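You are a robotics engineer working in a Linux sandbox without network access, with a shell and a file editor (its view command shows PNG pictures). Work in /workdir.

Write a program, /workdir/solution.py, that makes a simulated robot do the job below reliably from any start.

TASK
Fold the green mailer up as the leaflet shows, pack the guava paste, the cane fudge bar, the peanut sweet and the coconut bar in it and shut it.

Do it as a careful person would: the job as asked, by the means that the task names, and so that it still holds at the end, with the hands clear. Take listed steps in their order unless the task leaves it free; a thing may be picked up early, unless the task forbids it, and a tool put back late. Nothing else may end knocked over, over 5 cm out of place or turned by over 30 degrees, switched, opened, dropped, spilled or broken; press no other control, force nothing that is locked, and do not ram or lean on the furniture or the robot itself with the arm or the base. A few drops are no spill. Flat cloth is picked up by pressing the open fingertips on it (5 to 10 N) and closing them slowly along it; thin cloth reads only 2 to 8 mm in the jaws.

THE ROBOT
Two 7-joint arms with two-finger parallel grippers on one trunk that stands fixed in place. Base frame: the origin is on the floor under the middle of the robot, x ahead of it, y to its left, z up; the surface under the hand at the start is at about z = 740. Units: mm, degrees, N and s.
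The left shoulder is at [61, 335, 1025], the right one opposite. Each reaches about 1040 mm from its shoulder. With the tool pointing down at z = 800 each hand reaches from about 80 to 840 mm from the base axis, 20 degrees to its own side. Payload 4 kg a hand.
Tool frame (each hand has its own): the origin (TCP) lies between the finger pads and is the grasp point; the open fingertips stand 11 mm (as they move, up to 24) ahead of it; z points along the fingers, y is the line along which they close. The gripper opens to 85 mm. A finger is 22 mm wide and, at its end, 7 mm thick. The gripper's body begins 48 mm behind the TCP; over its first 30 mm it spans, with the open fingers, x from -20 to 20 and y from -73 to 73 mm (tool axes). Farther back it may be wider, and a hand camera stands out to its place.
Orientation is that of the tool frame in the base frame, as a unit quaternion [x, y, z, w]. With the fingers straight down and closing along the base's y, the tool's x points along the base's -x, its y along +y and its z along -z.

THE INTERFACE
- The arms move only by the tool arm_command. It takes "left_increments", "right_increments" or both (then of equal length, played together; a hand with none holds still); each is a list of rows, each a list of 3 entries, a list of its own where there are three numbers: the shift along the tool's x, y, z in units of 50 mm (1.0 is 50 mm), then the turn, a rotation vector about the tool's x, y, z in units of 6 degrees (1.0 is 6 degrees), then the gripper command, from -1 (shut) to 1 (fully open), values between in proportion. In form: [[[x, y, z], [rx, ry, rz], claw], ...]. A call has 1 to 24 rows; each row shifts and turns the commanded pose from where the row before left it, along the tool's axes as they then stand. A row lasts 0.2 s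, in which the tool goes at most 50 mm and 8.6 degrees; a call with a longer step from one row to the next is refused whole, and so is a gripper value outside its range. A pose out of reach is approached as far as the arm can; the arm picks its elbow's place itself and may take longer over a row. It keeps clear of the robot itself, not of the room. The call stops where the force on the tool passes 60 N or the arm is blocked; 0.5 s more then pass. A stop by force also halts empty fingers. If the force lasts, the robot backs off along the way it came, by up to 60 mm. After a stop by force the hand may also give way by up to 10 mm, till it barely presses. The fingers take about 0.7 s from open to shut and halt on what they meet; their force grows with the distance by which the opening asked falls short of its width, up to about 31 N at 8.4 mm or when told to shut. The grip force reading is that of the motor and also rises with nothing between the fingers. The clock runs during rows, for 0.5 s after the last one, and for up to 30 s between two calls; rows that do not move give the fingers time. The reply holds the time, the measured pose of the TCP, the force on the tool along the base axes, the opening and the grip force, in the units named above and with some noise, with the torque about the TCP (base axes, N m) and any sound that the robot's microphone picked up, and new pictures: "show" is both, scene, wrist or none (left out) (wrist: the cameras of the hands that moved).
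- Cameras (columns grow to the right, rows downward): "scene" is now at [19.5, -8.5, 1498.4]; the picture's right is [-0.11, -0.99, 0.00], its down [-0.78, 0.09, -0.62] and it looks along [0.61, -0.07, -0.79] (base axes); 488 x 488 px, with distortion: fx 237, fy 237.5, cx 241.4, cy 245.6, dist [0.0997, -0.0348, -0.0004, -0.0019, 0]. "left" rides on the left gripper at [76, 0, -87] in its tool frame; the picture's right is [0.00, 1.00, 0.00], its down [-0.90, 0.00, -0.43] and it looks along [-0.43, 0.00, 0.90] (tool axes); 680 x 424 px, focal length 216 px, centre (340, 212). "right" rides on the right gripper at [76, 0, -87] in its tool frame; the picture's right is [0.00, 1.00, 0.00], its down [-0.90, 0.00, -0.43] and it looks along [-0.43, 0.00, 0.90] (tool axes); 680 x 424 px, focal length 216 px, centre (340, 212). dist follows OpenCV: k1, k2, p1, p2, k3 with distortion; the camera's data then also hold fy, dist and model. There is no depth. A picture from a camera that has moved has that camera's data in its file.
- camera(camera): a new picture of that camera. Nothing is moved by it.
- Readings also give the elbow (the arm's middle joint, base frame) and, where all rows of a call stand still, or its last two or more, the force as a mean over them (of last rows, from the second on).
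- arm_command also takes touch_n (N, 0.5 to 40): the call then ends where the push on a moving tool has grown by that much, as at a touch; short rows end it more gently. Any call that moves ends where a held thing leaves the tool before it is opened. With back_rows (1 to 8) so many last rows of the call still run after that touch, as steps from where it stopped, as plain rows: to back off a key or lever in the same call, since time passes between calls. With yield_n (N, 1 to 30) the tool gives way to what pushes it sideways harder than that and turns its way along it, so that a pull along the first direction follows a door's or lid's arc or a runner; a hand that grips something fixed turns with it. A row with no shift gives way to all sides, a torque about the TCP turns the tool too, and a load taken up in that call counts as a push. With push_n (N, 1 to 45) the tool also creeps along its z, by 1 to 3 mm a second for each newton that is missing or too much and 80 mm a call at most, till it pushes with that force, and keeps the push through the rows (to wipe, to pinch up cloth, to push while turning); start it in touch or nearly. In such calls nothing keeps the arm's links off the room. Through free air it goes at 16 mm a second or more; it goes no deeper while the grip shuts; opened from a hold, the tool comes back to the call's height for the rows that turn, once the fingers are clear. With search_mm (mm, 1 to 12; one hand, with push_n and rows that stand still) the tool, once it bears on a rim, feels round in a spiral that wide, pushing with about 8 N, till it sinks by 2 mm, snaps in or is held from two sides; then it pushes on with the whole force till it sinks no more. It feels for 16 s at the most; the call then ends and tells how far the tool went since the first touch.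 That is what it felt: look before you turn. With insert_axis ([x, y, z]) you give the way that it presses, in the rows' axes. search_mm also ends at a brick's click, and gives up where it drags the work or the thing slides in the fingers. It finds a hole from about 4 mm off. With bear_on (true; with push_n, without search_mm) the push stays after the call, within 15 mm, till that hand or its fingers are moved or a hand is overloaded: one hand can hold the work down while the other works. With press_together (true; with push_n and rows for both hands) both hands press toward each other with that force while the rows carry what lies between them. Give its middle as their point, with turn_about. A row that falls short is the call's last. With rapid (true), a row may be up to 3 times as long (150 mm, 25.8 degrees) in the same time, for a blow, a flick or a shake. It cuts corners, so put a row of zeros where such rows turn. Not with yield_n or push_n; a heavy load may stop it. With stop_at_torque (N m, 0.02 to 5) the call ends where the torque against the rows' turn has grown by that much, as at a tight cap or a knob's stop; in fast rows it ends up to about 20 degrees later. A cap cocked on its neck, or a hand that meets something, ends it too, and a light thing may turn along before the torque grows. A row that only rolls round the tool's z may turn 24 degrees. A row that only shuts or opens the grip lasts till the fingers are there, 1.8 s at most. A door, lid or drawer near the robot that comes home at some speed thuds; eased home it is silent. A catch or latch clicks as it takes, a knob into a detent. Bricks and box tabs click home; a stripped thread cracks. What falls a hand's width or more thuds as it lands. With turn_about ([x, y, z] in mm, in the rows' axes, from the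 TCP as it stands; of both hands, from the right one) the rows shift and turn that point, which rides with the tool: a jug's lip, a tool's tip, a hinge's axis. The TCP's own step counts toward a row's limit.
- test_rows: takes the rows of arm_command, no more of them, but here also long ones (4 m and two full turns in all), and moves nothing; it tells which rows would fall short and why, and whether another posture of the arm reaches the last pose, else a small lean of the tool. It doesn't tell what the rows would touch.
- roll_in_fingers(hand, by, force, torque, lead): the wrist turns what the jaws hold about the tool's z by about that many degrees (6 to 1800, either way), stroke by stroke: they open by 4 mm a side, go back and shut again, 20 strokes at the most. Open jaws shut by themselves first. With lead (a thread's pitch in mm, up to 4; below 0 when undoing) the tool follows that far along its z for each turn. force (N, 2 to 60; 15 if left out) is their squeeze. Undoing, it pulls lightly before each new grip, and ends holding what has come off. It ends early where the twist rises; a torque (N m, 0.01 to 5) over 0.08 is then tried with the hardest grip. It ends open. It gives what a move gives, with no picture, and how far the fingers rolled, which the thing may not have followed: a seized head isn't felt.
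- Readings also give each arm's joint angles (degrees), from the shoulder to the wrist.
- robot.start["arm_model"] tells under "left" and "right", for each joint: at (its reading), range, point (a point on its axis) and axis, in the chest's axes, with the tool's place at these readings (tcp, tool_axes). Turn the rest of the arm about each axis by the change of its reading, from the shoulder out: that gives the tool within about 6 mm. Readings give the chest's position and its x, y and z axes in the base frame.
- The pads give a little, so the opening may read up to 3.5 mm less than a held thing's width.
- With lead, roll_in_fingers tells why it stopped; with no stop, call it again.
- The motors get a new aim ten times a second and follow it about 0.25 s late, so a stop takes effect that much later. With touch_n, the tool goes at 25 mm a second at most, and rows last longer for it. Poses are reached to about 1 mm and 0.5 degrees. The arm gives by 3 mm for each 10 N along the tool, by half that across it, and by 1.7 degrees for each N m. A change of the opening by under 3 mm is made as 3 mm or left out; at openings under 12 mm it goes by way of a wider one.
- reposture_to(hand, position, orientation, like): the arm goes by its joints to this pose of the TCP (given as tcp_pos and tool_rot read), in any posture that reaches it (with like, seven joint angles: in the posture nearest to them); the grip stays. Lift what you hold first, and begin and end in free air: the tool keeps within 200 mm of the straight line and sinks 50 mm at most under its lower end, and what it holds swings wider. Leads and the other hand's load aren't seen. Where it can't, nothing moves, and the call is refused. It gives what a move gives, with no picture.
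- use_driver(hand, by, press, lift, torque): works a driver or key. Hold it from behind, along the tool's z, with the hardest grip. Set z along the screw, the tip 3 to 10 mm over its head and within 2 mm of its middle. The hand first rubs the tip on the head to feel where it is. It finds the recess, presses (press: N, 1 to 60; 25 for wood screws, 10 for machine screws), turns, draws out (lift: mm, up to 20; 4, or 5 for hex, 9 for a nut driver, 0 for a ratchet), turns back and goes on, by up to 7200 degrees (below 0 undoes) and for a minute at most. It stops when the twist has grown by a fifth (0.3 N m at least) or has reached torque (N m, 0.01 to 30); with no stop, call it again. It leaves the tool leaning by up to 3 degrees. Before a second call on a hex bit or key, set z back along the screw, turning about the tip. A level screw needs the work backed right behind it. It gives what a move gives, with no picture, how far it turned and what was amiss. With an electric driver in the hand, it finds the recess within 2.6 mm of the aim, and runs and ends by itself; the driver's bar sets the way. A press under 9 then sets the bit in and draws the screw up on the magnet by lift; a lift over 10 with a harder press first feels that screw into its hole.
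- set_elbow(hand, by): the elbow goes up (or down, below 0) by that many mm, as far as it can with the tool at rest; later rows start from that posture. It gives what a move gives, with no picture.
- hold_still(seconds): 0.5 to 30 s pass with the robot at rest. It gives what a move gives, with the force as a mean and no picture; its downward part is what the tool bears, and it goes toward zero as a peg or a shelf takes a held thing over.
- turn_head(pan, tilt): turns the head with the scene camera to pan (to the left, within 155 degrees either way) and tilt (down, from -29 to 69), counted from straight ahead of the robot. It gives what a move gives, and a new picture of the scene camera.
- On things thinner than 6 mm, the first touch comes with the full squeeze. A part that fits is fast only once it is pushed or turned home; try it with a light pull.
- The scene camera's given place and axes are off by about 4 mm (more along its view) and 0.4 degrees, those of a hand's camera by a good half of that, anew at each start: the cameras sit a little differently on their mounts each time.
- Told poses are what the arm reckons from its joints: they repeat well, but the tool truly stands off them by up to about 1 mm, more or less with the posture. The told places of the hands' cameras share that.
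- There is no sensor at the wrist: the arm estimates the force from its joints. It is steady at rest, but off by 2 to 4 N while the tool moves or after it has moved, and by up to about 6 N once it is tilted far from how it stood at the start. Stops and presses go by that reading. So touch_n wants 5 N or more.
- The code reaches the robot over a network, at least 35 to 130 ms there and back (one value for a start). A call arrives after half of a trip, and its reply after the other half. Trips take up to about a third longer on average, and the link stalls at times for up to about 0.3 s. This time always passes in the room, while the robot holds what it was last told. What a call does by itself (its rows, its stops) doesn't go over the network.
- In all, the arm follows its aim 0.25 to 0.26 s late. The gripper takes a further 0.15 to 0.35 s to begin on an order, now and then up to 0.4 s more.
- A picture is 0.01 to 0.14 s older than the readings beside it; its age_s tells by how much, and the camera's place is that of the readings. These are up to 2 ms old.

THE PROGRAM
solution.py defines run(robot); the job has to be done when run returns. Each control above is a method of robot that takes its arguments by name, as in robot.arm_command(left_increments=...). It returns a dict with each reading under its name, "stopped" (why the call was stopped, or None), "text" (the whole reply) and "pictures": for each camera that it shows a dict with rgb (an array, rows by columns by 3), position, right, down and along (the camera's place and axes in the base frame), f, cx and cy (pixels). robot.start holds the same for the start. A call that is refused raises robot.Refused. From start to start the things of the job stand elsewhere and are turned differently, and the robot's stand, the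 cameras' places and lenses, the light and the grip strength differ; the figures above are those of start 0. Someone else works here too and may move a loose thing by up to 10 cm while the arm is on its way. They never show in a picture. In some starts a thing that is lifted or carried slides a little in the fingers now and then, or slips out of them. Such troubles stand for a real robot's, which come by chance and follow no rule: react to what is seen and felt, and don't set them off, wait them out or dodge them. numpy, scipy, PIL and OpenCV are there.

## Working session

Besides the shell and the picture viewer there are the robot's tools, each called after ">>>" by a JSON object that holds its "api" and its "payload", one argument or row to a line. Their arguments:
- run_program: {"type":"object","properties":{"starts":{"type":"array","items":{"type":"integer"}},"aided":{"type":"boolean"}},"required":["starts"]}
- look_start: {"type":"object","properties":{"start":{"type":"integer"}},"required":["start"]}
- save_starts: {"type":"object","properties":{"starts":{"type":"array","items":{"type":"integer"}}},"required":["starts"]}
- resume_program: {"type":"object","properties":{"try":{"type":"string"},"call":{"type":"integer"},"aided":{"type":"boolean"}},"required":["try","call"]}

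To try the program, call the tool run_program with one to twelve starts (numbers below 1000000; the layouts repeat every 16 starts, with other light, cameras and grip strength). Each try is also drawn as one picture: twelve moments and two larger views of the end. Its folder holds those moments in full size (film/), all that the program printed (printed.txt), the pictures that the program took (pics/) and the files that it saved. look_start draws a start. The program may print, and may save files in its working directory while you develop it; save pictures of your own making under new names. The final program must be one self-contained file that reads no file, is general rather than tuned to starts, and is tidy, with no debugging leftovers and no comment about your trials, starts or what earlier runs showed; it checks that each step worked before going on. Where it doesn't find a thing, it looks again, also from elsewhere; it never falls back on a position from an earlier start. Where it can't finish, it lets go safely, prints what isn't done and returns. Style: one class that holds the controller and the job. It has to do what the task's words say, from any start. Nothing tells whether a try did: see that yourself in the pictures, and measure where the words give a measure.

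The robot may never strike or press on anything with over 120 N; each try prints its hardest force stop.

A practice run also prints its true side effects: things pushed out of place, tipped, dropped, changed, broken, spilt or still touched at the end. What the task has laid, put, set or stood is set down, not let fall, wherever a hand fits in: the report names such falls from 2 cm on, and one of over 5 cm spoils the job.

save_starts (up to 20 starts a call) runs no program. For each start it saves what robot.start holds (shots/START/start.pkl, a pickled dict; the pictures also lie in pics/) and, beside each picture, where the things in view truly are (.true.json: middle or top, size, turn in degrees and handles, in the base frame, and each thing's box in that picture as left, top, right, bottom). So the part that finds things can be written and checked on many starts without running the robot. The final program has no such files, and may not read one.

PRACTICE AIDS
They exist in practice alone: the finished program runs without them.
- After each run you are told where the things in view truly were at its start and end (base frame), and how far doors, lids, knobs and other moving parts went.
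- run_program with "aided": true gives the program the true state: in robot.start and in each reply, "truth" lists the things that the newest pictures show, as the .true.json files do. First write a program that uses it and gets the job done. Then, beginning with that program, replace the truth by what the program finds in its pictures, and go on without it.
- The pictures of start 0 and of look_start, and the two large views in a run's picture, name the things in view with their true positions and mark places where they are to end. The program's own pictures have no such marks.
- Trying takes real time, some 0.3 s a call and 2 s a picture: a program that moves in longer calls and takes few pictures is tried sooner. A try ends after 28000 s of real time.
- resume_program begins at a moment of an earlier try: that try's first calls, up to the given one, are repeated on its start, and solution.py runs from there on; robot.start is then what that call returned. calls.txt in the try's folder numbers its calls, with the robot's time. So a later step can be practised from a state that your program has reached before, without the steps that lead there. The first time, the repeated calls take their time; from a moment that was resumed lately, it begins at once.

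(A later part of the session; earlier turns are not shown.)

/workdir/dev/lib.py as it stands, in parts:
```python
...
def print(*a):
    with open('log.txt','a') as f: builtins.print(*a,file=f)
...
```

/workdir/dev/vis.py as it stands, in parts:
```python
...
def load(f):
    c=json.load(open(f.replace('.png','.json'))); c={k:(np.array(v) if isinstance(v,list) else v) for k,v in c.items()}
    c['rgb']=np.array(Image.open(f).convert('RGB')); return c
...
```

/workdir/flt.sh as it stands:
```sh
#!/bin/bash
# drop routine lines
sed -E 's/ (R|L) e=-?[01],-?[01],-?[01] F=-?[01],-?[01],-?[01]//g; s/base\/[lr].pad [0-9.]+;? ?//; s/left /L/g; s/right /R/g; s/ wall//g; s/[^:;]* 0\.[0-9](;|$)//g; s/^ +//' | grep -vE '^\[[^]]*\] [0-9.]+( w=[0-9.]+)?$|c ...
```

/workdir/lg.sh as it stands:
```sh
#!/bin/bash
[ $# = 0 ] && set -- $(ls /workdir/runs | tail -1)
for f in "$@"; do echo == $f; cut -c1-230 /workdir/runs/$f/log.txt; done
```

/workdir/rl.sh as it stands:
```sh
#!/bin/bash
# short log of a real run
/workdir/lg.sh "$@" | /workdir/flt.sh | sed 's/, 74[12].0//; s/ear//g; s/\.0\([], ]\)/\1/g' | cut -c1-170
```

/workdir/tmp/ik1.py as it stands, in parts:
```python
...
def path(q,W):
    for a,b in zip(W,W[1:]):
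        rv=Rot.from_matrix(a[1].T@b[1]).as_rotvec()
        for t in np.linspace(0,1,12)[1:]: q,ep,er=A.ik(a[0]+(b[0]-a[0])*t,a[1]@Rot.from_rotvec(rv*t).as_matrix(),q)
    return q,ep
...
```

```bash
cd /workdir; cat sur/sim.py sur/go.py
```

```text
"""Local stand-in for the robot: floating compliant hands, a creased blank, sweets."""
import numpy as np, mujoco, pickle, json, cv2, copy, os
from scipy.spatial.transform import Rotation as Rot
from scipy.spatial import ConvexHull
from kin import Arm, segdist, rotvec, rod
TH=2.5
def f(v,k=1e-3): return ' '.join(f'{x*k:.6f}' for x in np.ravel(v))
def mir(P,su=1,sv=1): return [(u*su,v*sv) for u,v in P]
def rect(a,b,c,d): return [(a,c),(b,c),(b,d),(a,d)]
EAR=[(89.5,57),(134,57),(139,60),(139,93),(115,108.3),(89.5,108.5)]
WING=[(82,114),(96,118),(110,129),(122,142),(131,160),(131,193),(82,210)]
TUCK=[(-77.5,217),(77.5,217),(77.5,251),(72.2,263.7),(59.5,269),(-59.5,269),(-72.2,263.7),(-77.5,251)]
PARTS={'base':(None,None,None,rect(-93,93,-54,54),0),
 'front wall':('base',(0,-54),(-1,0),rect(-89.5,89.5,-110,-54),180),
 'back wall':('base',(0,54),(1,0),rect(-89.5,89.5,54,112),180),
 'lid':('back wall',(0,112),(1,0),rect(-83,83,112,217),166),
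 'tuck flap':('lid',(0,217),(1,0),TUCK,155)}
for n,su in(('right',1),('left',-1)):
    ax=(0,-su)
    PARTS[n+' front ear']=('front wall',(89.5*su,0),ax,mir(EAR,su,-1),52)
    PARTS[n+' back ear']=('back wall',(89.5*su,0),ax,mir(EAR,su,1),52)
    PARTS[n+' outer wall']=('base',(93*su,0),ax,mir(rect(93,150.5,-54,54),su),108)
    PARTS[n+' wall top']=(n+' outer wall',(150.5*su,0),ax,mir(rect(150.5,157.5,-51,51),su),102)
    PARTS[n+' inner wall']=(n+' wall top',(157.5*su,0),ax,mir([(157.5,-51),(212,-48),(212,48),(157.5,51)],su),102)
    PARTS[n+' lid wing']=('lid',(82*su,0),ax,mir(WING,su),96)
SWEETS={'guava paste':((66,40,20),'.75 .15 .15'),'cane fudge bar':((64,38,20),'.5 .3 .15'),'peanut sweet':((58,38,18),'.9 .75 .1'),'coconut bar':((68,34,18),'.95 .95 .95')}
class Refused(Exception): pass
class Sim:
    Refused=Refused
    def __init__(s,start=10,pose=None,My=.25,ey=14.3,muT=.45,muC=.4,sweets=None,edge=None,law=None):
        s.st=pickle.load(open(f'/workdir/shots/{start%16}/start.pkl','rb'))
        T={t['name']:t for t in json.load(open(f'/workdir/shots/{start%16}/pics/000_scene.true.json'))['things']}
        for c in('left','right'):
            for t in json.load(open(f'/workdir/shots/{start%16}/pics/000_{c}.true.json'))['things']: T.setdefault(t['name'],t)
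        pose=pose or (*T['green mailer']['centre'][:2],T['green mailer']['yaw'])
        s.edge=edge or (462 if start%16 in(11,14) else 407); s.ey=np.radians(ey); s.law=law
        s.meshes=[]; X=[]
        def mesh(V): s.meshes.append(f'<mesh name="m{len(s.meshes)}" vertex="{f(V)}"/>'); return f'm{len(s.meshes)-1}'
        def prism(P,x0,x1): return mesh([(x,y,z) for x in(x0,x1) for y,z in P])
        def part(n):
            par,h,ax,P,L=PARTS[n]; P=np.array(P,float); area=ConvexHull(P).volume
            if len(P)==4 and 'inner' not in n and 'ear' not in n:
                g=f'type="box" pos="{f([*P.mean(0),0])}" size="{f([*np.ptp(P,axis=0)/2,TH/2])}"'
            else: g=f'type="mesh" mesh="{mesh([(u,v,w) for u,v in P for w in(-TH/2,TH/2)])}"'
            o=f'<geom name="{n}" {g} mass="{area*.5e-6}" friction="{muC}" rgba=".25 .55 .35 1" contype="1" conaffinity="7"/>'
            if par:
                k=My*L/180/s.ey
                o+=f'<joint name="{n}" pos="{f([*h,0])}" axis="{ax[0]} {ax[1]} 0" stiffness="{k}" damping="{k*.02}" armature="2e-5" frictionloss="{k*.018}" range="-60 {120 if "top" in n or "inner" in n else 178}"/>'
            else: o+='<freejoint name="base"/>'
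            for c in PARTS:
                if PARTS[c][0]==n: o+=f'<body name="{c}">{part(c)}</body>'
            return o
        X.append(f'<body name="base" pos="{f([pose[0],pose[1],740+TH/2])}" euler="0 0 {pose[2]}">{part("base")}</body>')
        for i,(n,(sz,col)) in enumerate(SWEETS.items()):
            t=T.get(n,{'centre':[600,[350,420,-400,-470][i]],'yaw':0}); c=(sweets or {}).get(n,(*t['centre'][:2],t['yaw']))
            X.append(f'<body name="{n}" pos="{f([c[0],c[1],740+sz[2]/2])}" euler="0 0 {c[2]}"><freejoint name="{n}"/><geom name="{n}" type="box" size="{f(sz,.5e-3)}" mass=".05" friction=".5" rgba="{col} 1" contype="1" conaffinity="7"/></body>')
        EQ=[];TE=[];AC=[]
        for h,ct,ca in(('left',2,5),('right',4,3)):
            G=lambda n,g,col='.15 .15 .15',mu=.5,m=.01: f'<geom name="{h[0]}.{n}" {g} rgba="{col} 1" contype="{ct}" conaffinity="{ca}" friction="{mu}" priority="1" mass="{m}"/>'
            box=lambda a,b,c,d,e,g_: f'type="box" pos="{f([(a+b)/2,(c+d)/2,(e+g_)/2])}" size="{f([(b-a)/2,(d-c)/2,(g_-e)/2])}"'
            o=G('palm','type="mesh" mesh="%s"'%mesh([(x*a,y*b,z) for x,y,z in((15,14,-60),(19.5,30,-70),(30,40,-90),(37.5,22,-103),(20,42,-103)) for a in(1,-1) for b in(1,-1)]))
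            o+=G('body','type="cylinder" pos="0 0 -.1225" size=".039 .0195"')+G('wrist','type="cylinder" pos="0 0 -.245" size=".046 .103"','.8 .8 .8')
            o+=G('plug',box(-55,-30,-14,14,-118,-85))+G('cam',box(65,92,-14,14,-112,-84))+G('vis',box(35,80,-46,46,-175,-140),'.7 .7 .7')
            for k,yaw in(('a',0),('b',180)):
                n=h[0]+k; lim='solimplimit="0.95 0.99 0.001" solreflimit="0.005 1"'
                o+=f'''<body pos="0 0 -.1384" euler="0 0 {yaw}" gravcomp="1">
 <body name="{n}d" pos="0 .0306011 .054904" gravcomp="1"><joint name="{n}d" axis="1 0 0" range="0 45.84" armature=".005" damping=".1" {lim}/>{G(k+'driver','type="mesh" mesh="%s"'%prism([(-6,-6),(-6,6),(37,2),(37,-10)],-10,10))}
  <body name="{n}c" pos="0 .0315 -.0041" gravcomp="1"><joint name="{n}c" axis="1 0 0" range="-90 0" armature=".001" {lim}/>{G(k+'coupler','type="mesh" mesh="%s"'%prism([(-5,-5),(5,-5),(11,50),(1,52)],-13.5,13.5))}</body></body>
 <body name="{n}s" pos="0 .0132 .0609" gravcomp="1"><joint name="{n}s" axis="1 0 0" range="-17 45.84" armature=".001" stiffness=".2" springref="150" damping=".00125"/>{G(k+'link','type="mesh" mesh="%s"'%prism([(-6,0),(0,-6),(43,44),(37,50),(31,46)],-19.5,19.5))}
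  <body name="{n}f" pos="0 .055 .0375" gravcomp="1"><joint name="{n}f" axis="1 0 0" pos="0 -.018 .0065" range="-50 50" armature=".001" {lim}/>{G(k+'follower','type="mesh" mesh="%s"'%prism([(5,-3),(4,5),(-11,12),(-23,12),(-23,2),(0,-5)],-13.5,13.5))}
   {G(k+'back',box(-11,11,-18.5,-13.5,10,45))}{G(k+'pad',box(-11,11,-25.5,-18.5,13.5,51),'.45 .45 .45',.9)}</body></body></body>'''
                EQ.append(f'<connect anchor="0 0 0" body1="{n}f" body2="{n}c" solimp="0.95 0.99 0.001" solref="0.005 1"/>')
            n=h[0]; EQ.append(f'<joint joint1="{n}ad" joint2="{n}bd" solimp="0.95 0.99 0.001" solref="0.005 1"/>')
            TE.append(f'<fixed name="{h}"><joint joint="{n}ad" coef=".5"/><joint joint="{n}bd" coef=".5"/></fixed>')
            AC.append(f'<position name="{h}" tendon="{h}" kp="45" kv="1.5" forcerange="-3.4 3.4"/>')
            q=s.st[h+'_tool_rot']
            X.append(f'<body name="{h}" pos="{f(s.st[h+"_tcp_pos"])}" quat="{q[3]} {q[0]} {q[1]} {q[2]}" gravcomp="1"><joint name="{h}" type="free"/><inertial pos="0 0 0" mass="2" diaginertia=".03 .03 .03"/>{o}</body>')
        xml=f'''<mujoco><option timestep=".001" cone="elliptic" impratio="10" integrator="implicitfast"><flag multiccd="enable"/></option>
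<default><geom solref=".004 1" solimp=".95 .99 .001"/></default><asset>{''.join(s.meshes)}</asset><worldbody>
<geom name="table" type="box" pos="{f([s.edge+400,-300,720])}" size=".4 .85 .02" friction="{muT}" priority="1" rgba=".6 .4 .27 1" contype="1" conaffinity="7"/>
<geom name="floor" type="plane" size="3 3 .1" contype="1" conaffinity="7"/>
{''.join(X)}</worldbody><equality>{''.join(EQ)}</equality><tendon>{''.join(TE)}</tendon><actuator>{''.join(AC)}</actuator></mujoco>'''
        s.m=m=mujoco.MjModel.from_xml_string(xml); s.d=d=mujoco.MjData(m)
        s.hinges=[n for n in PARTS if n!='base']; s.ha=np.array([m.joint(n).qposadr[0] for n in s.hinges])
        s.H={}; s.hj=np.array([m.joint(n).id for n in s.hinges]); s.k0=m.jnt_stiffness[s.hj].copy(); s.qm=np.zeros(len(s.hj)); s.keep=.67; s.close={}
        for h in('left','right'):
            j=m.joint(h); da=j.dofadr[0]; m.dof_damping[da:da+3]=130; m.dof_damping[da+3:da+6]=2.
            R=Rot.from_quat(s.st[h+'_tool_rot']).as_matrix(); p=np.array(s.st[h+'_tcp_pos'],float)
            s.H[h]=dict(b=m.body(h).id,qa=j.qposadr[0],da=da,cmd=(p,R),aim=(p.copy(),R.copy()),g=85.,ga=0.,arm=Arm(s.st,h),F=np.zeros(3),M=np.zeros(3))
        s.head=list(s.st['head pan, tilt']); s.latched={}; s.touch={}; s.warn=[]; s.faces=None; s.film=[]; s.filmdt=None; s.tf=0
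        mujoco.mj_forward(m,d); s.run(.05); s.start=s.reply(None,'',[]); s.start['arm_model']=s.st['arm_model']
    def save(s,fn): pickle.dump((s.d.qpos.copy(),s.m.qpos_spring.copy(),{h:(H['cmd'],H['aim'],H['g'],H['ga'],H['arm'].q) for h,H in s.H.items()},s.latched,s.d.time,s.qm),open(fn,'wb'))
    def load(s,fn):
        q,sp,Hs,s.latched,s.d.time,s.qm=pickle.load(open(fn,'rb')); s.d.qpos[:]=q; s.m.qpos_spring[:]=sp; s.d.qvel[:]=0; s.tf=s.d.time
        for h,v in Hs.items(): H=s.H[h]; H['cmd'],H['aim'],H['g'],H['ga'],H['arm'].q=v
        mujoco.mj_forward(s.m,s.d); s.run(.05); s.start=s.reply(None,'',[]); s.start['arm_model']=s.st['arm_model']
    def set(s,**a):
        for n,v in a.items():
            i=s.ha[s.hinges.index(n.replace('_',' '))]; s.d.qpos[i]=s.m.qpos_spring[i]=np.radians(v)
        mujoco.mj_forward(s.m,s.d)
    def pose(s,h):
        b=s.H[h]['b']; return s.d.xpos[b]*1000,s.d.xmat[b].reshape(3,3).copy()
    def run(s,T,goal=None):
        m,d=s.m,s.d; n=max(1,int(round(T/.004))); seg={}
        for h,H in s.H.items():
            p0,R0=H['aim']; p1,R1=(goal or {}).get(h,H['aim']); rv=rotvec(R0.T@R1); a=np.linalg.norm(rv)
            seg[h]=(p0,(p1-p0)/n,R0,rod(rv/a,a/n) if a>1e-9 else np.eye(3),rv/T)
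            H['aim']=(p1,R1)
        Rk={h:v[2] for h,v in seg.items()}
        for i in range(n):
            for k,(h,H) in enumerate(s.H.items()):
                p0,dp,_,dR,w=seg[h]; Rk[h]=Rk[h]@dR; b=H['b']; R=d.xmat[b].reshape(3,3)
                e=p0+dp*(i+1)-d.xpos[b]*1000; F=e*(2.6,2.6,1.7); M=rotvec(Rk[h]@R.T)*34
                H['F']=-F; H['M']=-M; d.xfrc_applied[b,:3]=F+130*dp/4; d.xfrc_applied[b,3:]=M+2*(R@w)
                ga=np.radians(40.06)-np.arcsin((H['g']/2-5.5)/57.5) if H['g']>.3 else .9
                H['ga']+=np.clip(ga-H['ga'],-.0046,.0046); d.ctrl[k]=H['ga']
            q=d.qpos[s.ha]; r=m.qpos_spring[s.ha]
            s.qm=np.maximum(s.qm,q); sb=np.maximum(s.ey,.5*s.qm)
            r=np.maximum(r,np.minimum(q-s.ey,np.where(q>0,.5*q,9))); r=r+np.maximum(0,np.minimum(q-s.ey,s.keep*(q-.297))-r)*.004/8*(q>0); r=np.minimum(r,q+sb)
            m.qpos_spring[s.ha]=r; m.jnt_stiffness[s.hj]=s.k0*s.ey/sb*np.interp(s.qm,[.5,1.],[1,.8])
            for side in s.latched:
                for x in(' outer wall',' wall top',' inner wall'): m.qpos_spring[s.ha[s.hinges.index(side+x)]]=np.pi/2
            mujoco.mj_step(m,d,4)
            if i%10==0: s.contacts()
        if s.filmdt and d.time>=s.tf: s.tf=d.time+s.filmdt; s.snap()
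    def contacts(s):
        m,d=s.m,s.d; c6=np.zeros(6); now={}
        for i in range(d.ncon):
            c=d.contact[i]; a,b=m.geom(c.geom1).name,m.geom(c.geom2).name
            if (a in PARTS or a in SWEETS) and b=='table' or (b in PARTS or b in SWEETS) and a=='table': continue
            mujoco.mj_contactForce(m,d,i,c6); k=tuple(sorted(x[:2]+x[3:] if x[1]=='.' and x[2] in'ab' and x[2:] not in('body',) else x for x in(a,b))); now[k]=now.get(k,0)+c6[0]
        for k,v in now.items(): s.touch[k]=max(s.touch.get(k,0),v)
        B=d.body('base')
        for side,su in(('left',-1),('right',1)):
            I=d.body(side+' inner wall'); t=B.xmat.reshape(3,3).T@(I.xpos+I.xmat.reshape(3,3)@np.array([.212*su,0,0])-B.xpos)*1000
            if side not in s.latched and t[2]<6 and 84.5<t[0]*su<90: s.latched[side]=1; s.warn.append('click '+side)
    def angles(s): return {n:float(np.degrees(s.d.qpos[a])) for n,a in zip(s.hinges,s.ha)}
    def truth(s):
        o=[]
        for n in['base',*SWEETS]:
            b=s.d.body(n); R=b.xmat.reshape(3,3)
            o.append(dict(name='green mailer' if n=='base' else n,centre=np.round(b.xpos*1000,1).tolist(),yaw=round(float(np.degrees(np.arctan2(R[1,0],R[0,0]))),1),tilt=round(float(np.degrees(np.arccos(min(1,R[2,2])))),1)))
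        return o+[dict(name='green mailer '+n,now=round(a,1)) for n,a in s.angles().items()]
    def cam(s,c):
        if c=='scene':
            pan,tilt=np.radians(s.head); al=np.array([np.cos(pan)*np.cos(tilt),np.sin(pan)*np.cos(tilt),-np.sin(tilt)]); r=np.array([np.sin(pan),-np.cos(pan),0])
            return dict(position=np.array([19.5,-8.5,1498.4]),right=r,down=np.cross(al,r),along=al,f=237.,cx=244.,cy=244.,size=(488,488))
        p,R=s.pose(c); a=np.radians(25.5)
        return dict(position=p+R@[76,0,-87],right=R[:,1],down=R@[-np.cos(a),0,-np.sin(a)],along=R@[-np.sin(a),0,np.cos(a)],f=216.,cx=340.,cy=212.,size=(680,424))
    def reply(s,stopped,text,cams):
        o=dict(stopped=stopped,time_s=round(s.d.time,1),text=text,truth=s.truth(),pictures={})
        for h,H in s.H.items():
            p,R=s.pose(h); w=np.linalg.norm(s.d.geom(h[0]+'.apad').xpos-s.d.geom(h[0]+'.bpad').xpos)*1000-7
            o.update({h+'_tcp_pos':np.round(p,1).tolist(),h+'_tool_rot':Rot.from_matrix(R).as_quat().tolist(),h+'_force':np.round(H['F'],1).tolist(),h+'_wrist_torque':np.round(H['M'],2).tolist(),h+'_gripper_width':round(max(0.,float(w)),1),h+'_gripper_force':round(float(s.d.actuator(h).force[0])/.11,1),h+'_joint angles':np.round(np.degrees(H['arm'].q),1).tolist(),h+'_elbow':np.round(H['arm'].fk(H['arm'].q)[2][3]).tolist()})
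        for c in cams:
            C=s.cam(c); C['rgb']=s.render(C,edges=False) if s.images else None; o['pictures'][c]=C
        big=[f'{a}/{b} {v:.1f}' for (a,b),v in s.touch.items() if v>.3 and (os.environ.get('V') or '.' in a+b and 'pad' not in a+b)]
        if big: o['text']+='\ncontacts: '+'; '.join(big)
        if s.warn: o['text']+='\nWARN '+'; '.join(dict.fromkeys(s.warn))
        if s.close: o['text']+='\nnear: '+'; '.join(f'{k} {v:.0f}' for k,v in s.close.items())
        s.touch={}; s.warn=[]; s.close={}
        return o
    images=False
    def camera(s,camera): return s.reply(None,'',[camera])
    def hold_still(s,seconds): s.run(seconds); return s.reply(None,'',[])
    def reposture_to(s,hand,position,orientation,like=None):
        H=s.H[hand]; p,R=np.array(position,float),Rot.from_quat(orientation).as_matrix(); A=H['arm']
        A.q,ep,er=A.ik(p,R,np.radians(like) if like is not None else None,100)
        if ep>1: raise Refused('no posture')
        H['cmd']=(p,R); s.run(2,{hand:(p,R)}); s.run(.3); return s.reply(None,'',[])
    def turn_head(s,pan,tilt): s.head=[pan,tilt]; return s.reply(None,'',['scene'])
    def arm_command(s,left_increments=None,right_increments=None,show=None,touch_n=None,**kw):
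        rows={h:v for h,v in(('left',left_increments),('right',right_increments)) if v}; stop=None; F0={h:s.H[h]['F'].copy() for h in rows}; worst={}; near=1e9; gap=(20,'')
        for i in range(len(next(iter(rows.values())))):
            old={h:s.H[h]['cmd'] for h in rows}
            for h,v in rows.items():
                H=s.H[h]; p,R=H['cmd']; a,b,g=v[i]
                if np.linalg.norm(a)>1.0001 or np.linalg.norm(b)*6>(24.01 if abs(b[0])+abs(b[1])<1e-9 else 8.601) or abs(g)>1: raise Refused('row too long')
                H['cmd']=(p+R@np.array(a)*50,R@Rot.from_rotvec(np.radians(np.array(b)*6)).as_matrix()); H['g']=(g+1)*42.5
                A=H['arm']; A.q,ep,er=A.ik(*H['cmd'])
                if ep>1 or er>.5: worst[h]=f'{h} UNREACHED {ep:.0f}mm {er:.0f}deg'
                for k in np.nonzero(np.minimum(A.q-A.lim[:,0],A.lim[:,1]-A.q)<.03)[0]: s.warn.append(f'{h} j{k+1} limit')
                for a_,b_,r_ in A.caps():
                    for P in(a_,b_):
                        if P[0]>s.edge-r_ and P[2]<745+r_: s.warn.append(f'{h} arm near table')
            near=min(near,*[segdist(a,b,c,e)-r1-r2 for a,b,r1 in s.H['left']['arm'].caps() for c,e,r2 in s.H['right']['arm'].caps()])
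            L=max(np.linalg.norm(s.H[h]['cmd'][0]-old[h][0]) for h in rows); T=max(.2,L/25) if touch_n else .2; n=int(round(T/.04))
            for k in range(1,n+1):
                s.run(.04,{h:(old[h][0]+(s.H[h]['cmd'][0]-old[h][0])*k/n,old[h][1]@Rot.from_rotvec(rotvec(old[h][1].T@s.H[h]['cmd'][1])*k/n).as_matrix()) for h in rows})
                for h in rows:
                    dp=s.H[h]['cmd'][0]-old[h][0]
                    if np.linalg.norm(s.H[h]['F'])>60: stop='force'
                    if touch_n and dp.any() and -(s.H[h]['F']-F0[h])@dp/np.linalg.norm(dp)>touch_n: stop='touch'
                if stop: break
            gap=min(gap,s.handgap()); s.clear()
            if stop:
                for h in rows: s.H[h]['cmd']=s.pose(h); s.H[h]['aim']=s.pose(h)
                break
        s.run(.3); s.warn+=list(worst.values())
        if near<25: s.warn.append(f'arms {near:.0f}mm apart')
        if gap[0]<12: s.warn.append(f'hands {gap[0]:.0f}mm apart {gap[1]}')
        return s.reply(stop,'',{'both':['scene',*rows],'scene':['scene'],'wrist':list(rows)}.get(show,[]))
    def clear(s):
        m=s.m
        if not hasattr(s,'cg'): s.cg=([i for i in range(m.ngeom) if m.geom(i).name[1:2]=='.' and m.geom(i).name[3:] not in('pad','back')],[i for i in range(m.ngeom) if m.geom(i).name in(*PARTS,*SWEETS,'table')])
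        X=s.d.geom_xpos; rb=m.geom_rbound; A,B=map(np.array,s.cg)
        for i,j in zip(*np.nonzero(np.linalg.norm(X[A][:,None]-X[B],axis=2)-rb[A][:,None]-rb[B]<.006)):
            g=mujoco.mj_geomDistance(m,s.d,A[i],B[j],.006,None)*1000
            if g<5.9: k=m.geom(A[i]).name+'/'+m.geom(B[j]).name; s.close[k]=min(g,s.close.get(k,9))
    def handgap(s):
        if not hasattr(s,'hg'): s.hg=[[i for i in range(s.m.ngeom) if s.m.geom(i).name.startswith(x)] for x in('l.','r.')]
        best=(20,''); X=s.d.geom_xpos; rb=s.m.geom_rbound
        for i in s.hg[0]:
            for j in s.hg[1]:
                if np.linalg.norm(X[i]-X[j])-rb[i]-rb[j]<.02:
                    best=min(best,(mujoco.mj_geomDistance(s.m,s.d,i,j,.02,None)*1000,s.m.geom(i).name+'/'+s.m.geom(j).name))
        return best
    def geomfaces(s):
        m=s.m; out=[]
        for i in range(m.ngeom):
            t=m.geom_type[i]; z=m.geom_size[i]
            if t==0: continue
            if t==6: V=np.array([(a,b,c) for a in(-1,1) for b in(-1,1) for c in(-1,1)])*z
            elif t==5: V=np.array([(np.cos(a)*z[0],np.sin(a)*z[0],c*z[1]) for a in np.arange(12)*np.pi/6 for c in(-1,1)])
            else: k=m.geom_dataid[i]; V=m.mesh_vert[m.mesh_vertadr[k]:m.mesh_vertadr[k]+m.mesh_vertnum[k]].astype(float)
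            E=ConvexHull(V*1000).equations; E=E[np.unique(np.round(E,3),axis=0,return_index=True)[1]]; out.append((i,V*1000,E))
        return out
    def render(s,C,edges=True,skip=()):
        if s.faces is None: s.faces=s.geomfaces()
        W,Hh=C['size']; Z=np.full((Hh,W),1e9,np.float32); I=np.full((Hh,W,3),95,np.float32); ID=np.zeros((Hh,W),np.int32); A=np.array([C['right'],C['down'],C['along']])
        for i,V,E in s.faces:
            if s.m.geom(i).name in skip: continue
            R=A@s.d.geom_xmat[i].reshape(3,3); t=A@(s.d.geom_xpos[i]*1000-C['position']); P=V@R.T+t
            if P[:,2].max()<1: continue
            if P[:,2].min()<1: x0,x1,y0,y1=0,W,0,Hh
            else:
                u=C['cx']+C['f']*P[:,0]/P[:,2]; v=C['cy']+C['f']*P[:,1]/P[:,2]; x0,x1,y0,y1=int(max(0,u.min()-1)),int(min(W,u.max()+2)),int(max(0,v.min()-1)),int(min(Hh,v.max()+2))
                if x0>=x1 or y0>=y1: continue
            N=(E[:,:3]@R.T).astype(np.float32); c=(E[:,3]-N@t).astype(np.float32)
            if (c<=0).all(): continue
            xs=((np.arange(x0,x1)+.5-C['cx'])/C['f']).astype(np.float32); ys=((np.arange(y0,y1)+.5-C['cy'])/C['f']).astype(np.float32)
            den=N[:,0,None,None]*xs[None,None]+N[:,1,None,None]*ys[None,:,None]+N[:,2,None,None]; den[den==0]=1e-9; T=-c[:,None,None]/den
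            Tin=np.where(den<0,T,-1e9); k=Tin.argmax(0); tin=Tin.max(0); tout=np.where(den>0,T,1e9).min(0)
            hit=(tin<tout)&(tin>1)&(tin<Z[y0:y1,x0:x1]); Z[y0:y1,x0:x1][hit]=tin[hit]; ID[y0:y1,x0:x1][hit]=i*100+k[hit]+1
            col=s.m.geom_rgba[i,:3]*255+(np.array([25,25,70]) if edges and s.m.geom(i).name[:2]=='l.' else np.array([70,25,25]) if edges and s.m.geom(i).name[:2]=='r.' else 0)
            I[y0:y1,x0:x1][hit]=((.75+.4*(N@A@np.array([-.35,.25,.9])))[:,None]*col)[k[hit]]
        if edges: I[1:,1:][(ID[1:,1:]!=ID[:-1,1:])|(ID[1:,1:]!=ID[1:,:-1])]*=.45
        return np.clip(I,0,255).astype(np.uint8)
    def view(s,az,el,at=None,span=420,size=(400,330)):
        at=s.d.body('base').xpos*1000+[0,0,70] if at is None else np.array(at,float); a,e=np.radians([az,el])
        al=np.array([np.cos(a)*np.cos(e),np.sin(a)*np.cos(e),-np.sin(e)]); r=np.array([np.sin(a),-np.cos(a),0])
        return s.render(dict(position=at-al*3000,right=r,down=np.cross(al,r),along=al,f=3000*size[0]/span,cx=size[0]/2,cy=size[1]/2,size=size))
    views=[(40,25)]
    def snap(s,tag='',views=None,**k):
        for v in views or s.views:
            im=s.view(*v,**k) if not isinstance(v,str) else cv2.resize(s.render(s.cam(v)),(400,330 if v=='scene' else 250))
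            im=np.ascontiguousarray(np.pad(im,((0,330-im.shape[0]),(0,0),(0,0)))); cv2.putText(im,f'{s.d.time:.1f} {tag}',(3,14),0,.5,(255,255,0),1); s.film.append(im)
    def sheet(s,fn,cols=4):
        F=s.film+[s.film[0]*0]*(-len(s.film)%cols); cv2.imwrite(fn,np.vstack([np.hstack(F[i:i+cols]) for i in range(0,len(F),cols)])[...,::-1])
# go.py start file.py...  : run an experiment on the stand-in
import sys,os,time; sys.path.insert(0,'/workdir/sur')
from sim import *
st=int(sys.argv[1]); d=f'/workdir/tmp/s_start{st}'; os.makedirs(d,exist_ok=True)
src=''.join(open(x).read() for x in sys.argv[2:]); os.chdir(d); open('log.txt','w').close()
G={}; exec(compile(src,'prog','exec'),G)
r=Sim(st,**G.get('SIMKW',{})); t=time.time()
if 'setup' in G: G['setup'](r)
try: G['run'](r)
finally:
    if r.film: r.sheet('/workdir/tmp/f.png',G.get('COLS',4))
    print('real',round(time.time()-t))
```

```bash
cd /workdir; ./rl.sh 015_start10 | head -105 | cut -c1-150
```

```text
== 015_start10
= [569, -45] -87.0
[over] 2.9 R e=0,0,0 F=0,-2,0 L e=-1,0,1 F=2,-0,0
[press] 4.1 R e=0,-0,8 F=3,-5,15 L e=-1,1,8 F=-0,-3,12
[slide] 6.7 R e=1,6,8 F=3,6,14 L e=1,4,8 F=3,4,13
= [467, -4] -89.0
[slide] 7.5 R e=0,5,8 F=3,6,14 L e=2,5,8 F=3,4,14
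= [458, 0] -90.0
[up] 9.3 L e=1,-0,1 F=3,1,-1
[a] 13.1 L e=0,-0,1 F=2,1,-1 R e=1,0,0 F=-1,2,2
[seesaw] 14.9 L e=1,0,1 F=2,2,1
= [454, 0, 750] -90 tilt 11 fro=-2
[under] 16.1 R e=-0,-0,-0 F=-0,3,2
[to hold] 19.9 L e=0,-0,1 F=1,3,1
[hold] 21.1 L e=1,0,17 F=-4,-6,35 a=2
= [455, 1] -90 Rlidwin=12 fro=-2 bac=9 lid=5
[50] 23.3 R e=1,-0,0 F=-0,3,-2
= [455, 1] -89 Rlidwin=20 fro=-2 bac=40 lid=9
[95] 25.4 R e=-0,-1,1 F=0,4,4
= [455, 1] -89 Rlidwin=15 fro=-2 bac=86 lid=8
[140] 28.8 R e=-0,6,9 F=-0,10,14
= [455, 1] -90 Rbac=-15 bac=143 lid=-7 fro=-2 Rlidwin=8 Lbac=-15
[off] 48.6 R e=1,-1,0 F=-1,1,2
= [455, 1] -90 fro=-2 Rbac=-11 bac=86 Rlidwin=8 Lbac=-12
[a] 53.6 R e=-1,-1,1 F=-1,-2,-2
[to hold] 54.6 L e=1,-0,0 F=-0,1,2
[hold] 55.8 L e=0,0,16 F=-4,-4,34
= [455, 1] -90 Lbac=-12 bac=82 fro=-2
[below] 57.5 R e=-0,-1,0 F=-0,-3,-2
[140] 62.3 R e=-1,-4,6 F=2,-12,8
= [455, 1] -90 fro=143 Lbac=-12 Lfro=-16 bac=82 Rfro=-16
[off] 80.7 R e=0,-1,0 F=1,-2,-2
= [456, 1] -89 fro=87 Lbac=-12 bac=82 Lfro=-12 Rfro=-12
[up] 82.5 R e=-1,-0,-1 F=-1,-3,-3
[hold] 86.4 L e=0,1,14 F=-5,-5,27
= [455, 1] -89 fro=87 bac=82 Lfro=-12 Lbac=-12 Rfro=-12
[to ] 91.6 R e=0,-0,-1 F=-1,2,2
[90] 93.9 R e=0,-1,-1 F=-0,2,-0
= [456, 1] -89 Rbac=89 bac=85 fro=87 Rfro=-12 Rlidwin=8 Lbac=-12 Lfro=-12
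= [456, 1] -89 Rbac=169 fro=87 bac=77 Rlidwin=8 Lfro=-12 Lbac=-12 Rfro=-12
[off] 99 R e=-0,0,-0 F=-1,2,0
= [456, 1] -89 Rbac=91 fro=87 bac=77 Rfro=-12 Rlidwin=8 Lfro=-12 Lbac=-12
= [456, 1] -89 Rlidwin=8 fro=87 bac=77 Rbac=91 Lfro=-12 Lbac=-12 Rfro=-12
[to ] 104.1 R e=-1,-1,-1 F=-0,-2,-1
[90] 107.1 R e=-0,0,-0 F=1,2,0
= [456, 1] -89 Rfro=89 Rbac=91 fro=88 bac=77 Lfro=-12 Lbac=-12 Rlidwin=8
[top] 109.9 R e=0,-1,-0 F=0,3,0
= [456, 1] -89 Rfro=171 fro=81 bac=77 Lfro=-12 Lbac=-12
= [456, 1] -89 Rfro=92 bac=77 fro=81 Rbac=91 Lbac=-12 Lfro=-12
[up] 113.1 R e=1,-2,-0 F=-1,1,-1
= [456, 1] -89 bac=77 fro=81 Rfro=92 Lbac=-12 Lfro=-12 Rbac=91 Rlidwin=8
[cl] 115.4 L e=-0,0,1 F=2,-1,-2
[up] 116.2 R e=0,-1,-0 F=-0,1,-2
[hold] 119 R e=0,-1,14 F=4,-4,29
= [455, 2] -89 Rbac=91 Rfro=90 bac=77 fro=82 Rlidwin=8
= [455, 3] -89 Lbac=90 Rbac=91 Rfro=90 bac=83 fro=82 Lfro=-12
= [455, 3] -89 Lbac=171 Rfro=90 Rbac=91 bac=76 fro=82 Lfro=-12
= [455, 3] -89 Lbac=91 Rfro=89 Rbac=91 fro=82 bac=76 Lfro=-12
[up] 132.5 L e=0,-0,1 F=-1,0,-2
= [455, 3] -89 Rfro=89 Rbac=91 fro=82 bac=76 Lbac=91 Lfro=-12
= [455, 3] -89 Lfro=88 Lbac=91 Rfro=89 Rbac=91 fro=87 bac=76
= [455, 3] -89 Lfro=171 Rbac=91 Rfro=89 fro=81 bac=76 Lbac=91 Rlidwin=8
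[off] 142.5 L e=-1,0,1 F=2,-1,-1
= [455, 3] -89 Lfro=92 Rbac=91 Rfro=89 fro=81 bac=76 Lbac=91
= [455, 3] -89 Rbac=91 Rfro=89 fro=81 bac=76 Lfro=92 Lbac=91
[to front] 146.2 L e=-1,1,-1 F=2,-0,1
[push] 147.6 L e=-0,-0,-1 F=2,-4,-1
= [455, 3] -89 Lfro=92 Rfro=89 fro=92 Rbac=91 bac=76 Lbac=91 Rlidwin=8
= [455, 3] -89 Rfro=89 Rbac=91 Lfro=92 fro=87 bac=76 Lbac=91 Rlidwin=8
[push] 153.8 L e=1,1,0 F=0,-1,-2
= [455, 3] -89 Llidwin=2 Rbac=91 bac=92 Rfro=89 fro=87 lid=2 Rlidwin=8 Lbac=91
[off] 155 L e=-0,2,0 F=1,-2,0
= [455, 3] -89 Rbac=91 Rfro=89 Llidwin=2 bac=87 fro=87 lid=2 Rlidwin=8
[away] 156.6 L e=0,0,1 F=2,-0,-1
[over] 161.4 L e=0,0,-0 F=2,-1,-1
[press] 162.6 R e=1,-2,8 F=2,-6,18 L e=-0,1,8 F=0,-3,18
[slide] 163.8 R e=0,7,8 F=0,7,14 L e=-0,7,8 F=0,5,14
= [433, -2] -90 Rbac=91 Rfro=89 Lbac=91 Lfro=92
[slide] 164.6 R e=2,6,8 F=2,6,14 L e=1,8,8 F=3,7,14
= [427, -2] -90 Rbac=91 Rfro=89 Lbac=91 Lfro=92
[up] 165.6 L e=-0,0,1 F=2,-1,-1
[] 166.9 L e=0,0,0 F=2,-0,-1
[up] 167.7 R e=1,-1,0 F=-0,0,-2
[hold] 170.7 R e=1,-1,14 F=4,-5,29
= [425, -1] -91 Rbac=91 Rfro=89 bac=84 fro=87 lid=1 Rlidwin=8 Lbac=91 Lfro=92
[below] 173.8 L e=1,2,-0 F=-0,-1,0
[90] 177.8 L e=-0,2,0 F=-2,-0,-1
= [425, -1] -91 Linn=6 Ltop=7 Rbac=91 Rfro=89 bac=84 fro=87 Llidwin=2 Lout=83 Lfro=92 Lbac=91
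[open] 179.4 L e=0,2,1 F=0,-1,1 w=48.3
= [425, -1] -91 Linn=5 Ltop=6 Rbac=91 Rfro=89 bac=84 fro=87 Llidwin=2 Lout=85 Lfro=92 Lbac=91
[o60] 181.6 L e=1,2,1 F=-1,0,1 w=48.3
= [425, -1] -91 Ltop=48 Linn=14 Lout=90 Rbac=91 Lfro=92 Rfro=89 bac=84 fro=87 Lbac=91 Llidwin=2
[o110] 182.9 L e=1,2,2 F=1,1,2 w=48.3
= [425, -1] -91 Ltop=92 Linn=14 Lout=90 Lfro=92 Lbac=91 Rbac=91 Rfro=89 bac=84 fro=87 Llidwin=2
[o150] 184.5 L e=1,3,2 F=4,-1,1 w=27.3
= [425, -1] -91 Ltop=97 Linn=53 Lout=90 Lfro=92 Lbac=90 Rbac=91 Rfro=89 bac=85 fro=87 Llidwin=2
[close] 186.1 L e=4,2,7 F=7,-2,14 w=21.3
= [425, -1] -91 Ltop=98 Linn=63 Lout=89 Lfro=89 Lbac=89 Rbac=91 Rfro=89 bac=86 fro=87 Llidwin=2
[squeeze] 187.9 L e=4,3,9 F=5,-3,19 w=20.8
= [426, -1] -91 Ltop=96 Linn=65 Lout=89 Lfro=89 Lbac=89 Rbac=91 Rfro=89 bac=86 fro=87 Llidwin=2 lid=1
= [425, -1] -91 Ltop=96 Linn=66 Lout=89 Lfro=89 Lbac=89 Llidwin=2 fro=87 bac=86 lid=1 Rlidwin=8
[90] 197.2 R e=1,-1,-0 F=0,2,-0
= [426, -1] -91 Ltop=93 Linn=69 Lout=89 Lfro=89 Rinn=6 Rtop=6 Rlidwin=8 Rout=83 Llidwin=1 Rfro=89 fro=87
[open] 198.9 R e=1,-1,-0 F=-0,2,1 w=48.1
= [426, -1] -91 Ltop=93 Linn=70 Lout=89 Lfro=89 Rinn=5 Rtop=5 Rlidwin=8 Rout=85 Rfro=89 Rbac=91 Llidwin=1
```

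```bash
cd /workdir; python3 - <<'E'
import sys; sys.path.insert(0,'dev')
from vis import *
import glob
# mean rectified image of the flat blank over all start pictures of the hand cameras (truth pose, coarse)
c=load('runs/015_start10/pics/'+sorted(f.split('/')[-1] for f in glob.glob('runs/015_start10/pics/*.png'))[0])
fs=sorted(glob.glob('runs/015_start10/pics/*.png')); print(' '.join(f.split('/')[-1][:-4] for f in fs))
import pickle
s=pickle.load(open('shots/3/start.pkl','rb')); print(s.keys()); print({k:(v if k!='rgb' else v.shape) for k,v in s['pictures']['scene'].items()}); print({k:(v if k!='rgb' else v.shape) for k,v in s['pictures']['left'].items()})
for i in range(16):
    s=pickle.load(open(f'shots/{i}/start.pkl','rb')); print(i,s['left_tcp_pos'],s['right_tcp_pos'],s['head pan, tilt'],s['pictures']['left']['f'],s['pictures']['right']['f'],np.round(s['left_joint angles']).astype(int),np.round(s['right_joint angles']).astype(int))
E
```

```text
000_left 000_right 000_scene 003_scene 004_scene 008_left 008_scene 014_scene 015_right 016_right 017_right 017_scene 020_right 020_scene 025_scene 027_right 027_scene 030_right 030_scene 036_scene 040_right 041_right 041_scene 042_right 042_scene 044_scene 046_right 048_right 048_scene 049_right 049_scene 051_scene 056_scene 058_left 059_left 059_scene 060_left 060_scene 062_scene 064_left 065_left 065_scene 066_left 066_scene 068_scene 070_left 070_scene 071_left 073_left 073_scene 074_left 074_scene 079_scene 080_scene 086_scene 088_left 089_left 090_left 092_left 093_left 094_left 095_left 095_scene 097_scene 099_right 100_right 101_right 103_right 104_right 105_right 106_right 106_scene 107_left 107_right 107_scene 108_left 108_right 108_scene
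dict_keys(['stopped', 'text', 'time_s', 'left_tcp_pos', 'left_tool_rot', 'left_force', 'left_wrist_torque', 'left_gripper_width', 'left_gripper_force', 'left_joint angles', 'left_elbow', 'right_tcp_pos', 'right_tool_rot', 'right_force', 'right_wrist_torque', 'right_gripper_width', 'right_gripper_force', 'right_joint angles', 'right_elbow', 'chest position', 'chest axes', 'head pan, tilt', 'pictures', 'arm_model'])
{'position': array([  20.4,    2.6, 1499. ]), 'right': array([ 0.0335, -0.9994,  0.    ]), 'down': array([-0.7814, -0.0262, -0.6235]), 'along': array([ 0.6231,  0.0209, -0.7819]), 'f': 205.1, 'cx': 241.4, 'cy': 245.6, 'fy': 205.6, 'dist': array([ 0.0997, -0.0348, -0.0004, -0.0019,  0.    ]), 'model': 'radial', 'age_s': 0.03, 'rgb': (488, 488, 3)}
{'position': array([ 444.3,  158. , 1121.6]), 'right': array([-4.e-04,  1.e+00, -2.e-04]), 'down': array([9.032e-01, 5.000e-04, 4.292e-01]), 'along': array([ 4.292e-01, -1.000e-04, -9.032e-01]), 'f': 215.5, 'cx': 340.0, 'cy': 212.0, 'age_s': 0.022, 'rgb': (424, 680, 3)}
0 [528.2, 128.4, 1018.6] [511.8, -405.9, 987.9] [-6.4, 51.9] 215.5 215.5 [  7  32 -29  73  15  79 145] [  33   37   73   90  -36   80 -137]
1 [484.1, 247.0, 1035.3] [570.2, -301.5, 972.1] [2.1, 44.2] 215.5 215.5 [-13  21 -35  86  13  76 157] [-28  45 -63  77  40  81 147]
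2 [418.5, 190.4, 1067.7] [504.4, -204.6, 1034.7] [0.0, 51.2] 215.5 215.5 [-26  22 -67  89  20  82 138] [-17  31 -55  80  26  82 142]
3 [519.7, 158.0, 1033.7] [415.1, -197.9, 1075.2] [1.9, 51.4] 215.5 215.5 [  0  30 -35  74  17  81 146] [-30  22 -71  89  21  84 137]
4 [423.3, 178.7, 1061.7] [440.4, -131.3, 1054.7] [-0.4, 47.7] 215.5 215.5 [  2  14 -26  90   6  78 151] [  1  21 -38  84  13  80 140]
5 [518.0, 164.8, 1040.1] [510.7, -186.1, 976.9] [-2.2, 55.8] 215.5 215.5 [ -2  29 -36  74  17  82 146] [-11  33 -46  85  24  72 141]
6 [510.8, 184.8, 1046.9] [476.9, -260.4, 1033.7] [-5.7, 57.4] 215.5 215.5 [-10  30 -47  76  22  83 144] [-36  37 -79  88  36  85 136]
7 [439.7, 134.1, 1043.4] [435.8, -324.5, 1057.4] [-6.4, 58.8] 215.5 215.5 [  6  19 -30  86  10  77 144] [-53  37 -92  92  37  90 139]
8 [493.2, 228.3, 1001.7] [472.7, -268.6, 1011.3] [-1.1, 54.6] 215.5 215.5 [-11  25 -36  88  15  72 153] [-38  40 -81  92  39  83 133]
9 [497.4, 219.7, 978.9] [495.9, -221.4, 977.0] [1.0, 50.0] 215.5 215.5 [-26  42 -72  89  40  79 130] [-21  34 -57  90  29  73 140]
10 [487.5, 239.3, 1071.0] [476.2, -261.8, 1027.2] [-3.8, 44.6] 215.5 215.5 [-20  24 -50  80  18  84 151] [-36  38 -79  89  37  85 135]
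11 [451.1, 89.3, 1072.2] [545.0, -310.1, 977.1] [-7.2, 58.0] 215.5 215.5 [ 17  22 -22  76   8  84 141] [-31  40 -61  83  35  77 149]
12 [434.8, 150.8, 1063.7] [503.7, -204.1, 983.3] [0.7, 52.1] 215.5 215.5 [  0  18 -35  85  10  80 144] [-15  32 -49  87  25  73 142]
13 [502.2, 208.1, 1051.0] [485.2, -245.3, 1036.5] [-1.8, 47.6] 215.5 215.5 [ -7  24 -35  79  14  81 152] [-30  33 -70  85  31  83 140]
14 [441.1, 128.2, 1081.2] [536.4, -320.8, 977.5] [-7.5, 40.1] 215.5 215.5 [ 12  18 -22  80   7  84 146] [-31  37 -56  84  31  75 152]
15 [506.1, 196.0, 989.7] [497.3, -219.0, 1037.4] [-0.6, 62.8] 215.5 215.5 [ -8  29 -39  85  19  72 147] [-23  32 -63  82  29  83 140]
```

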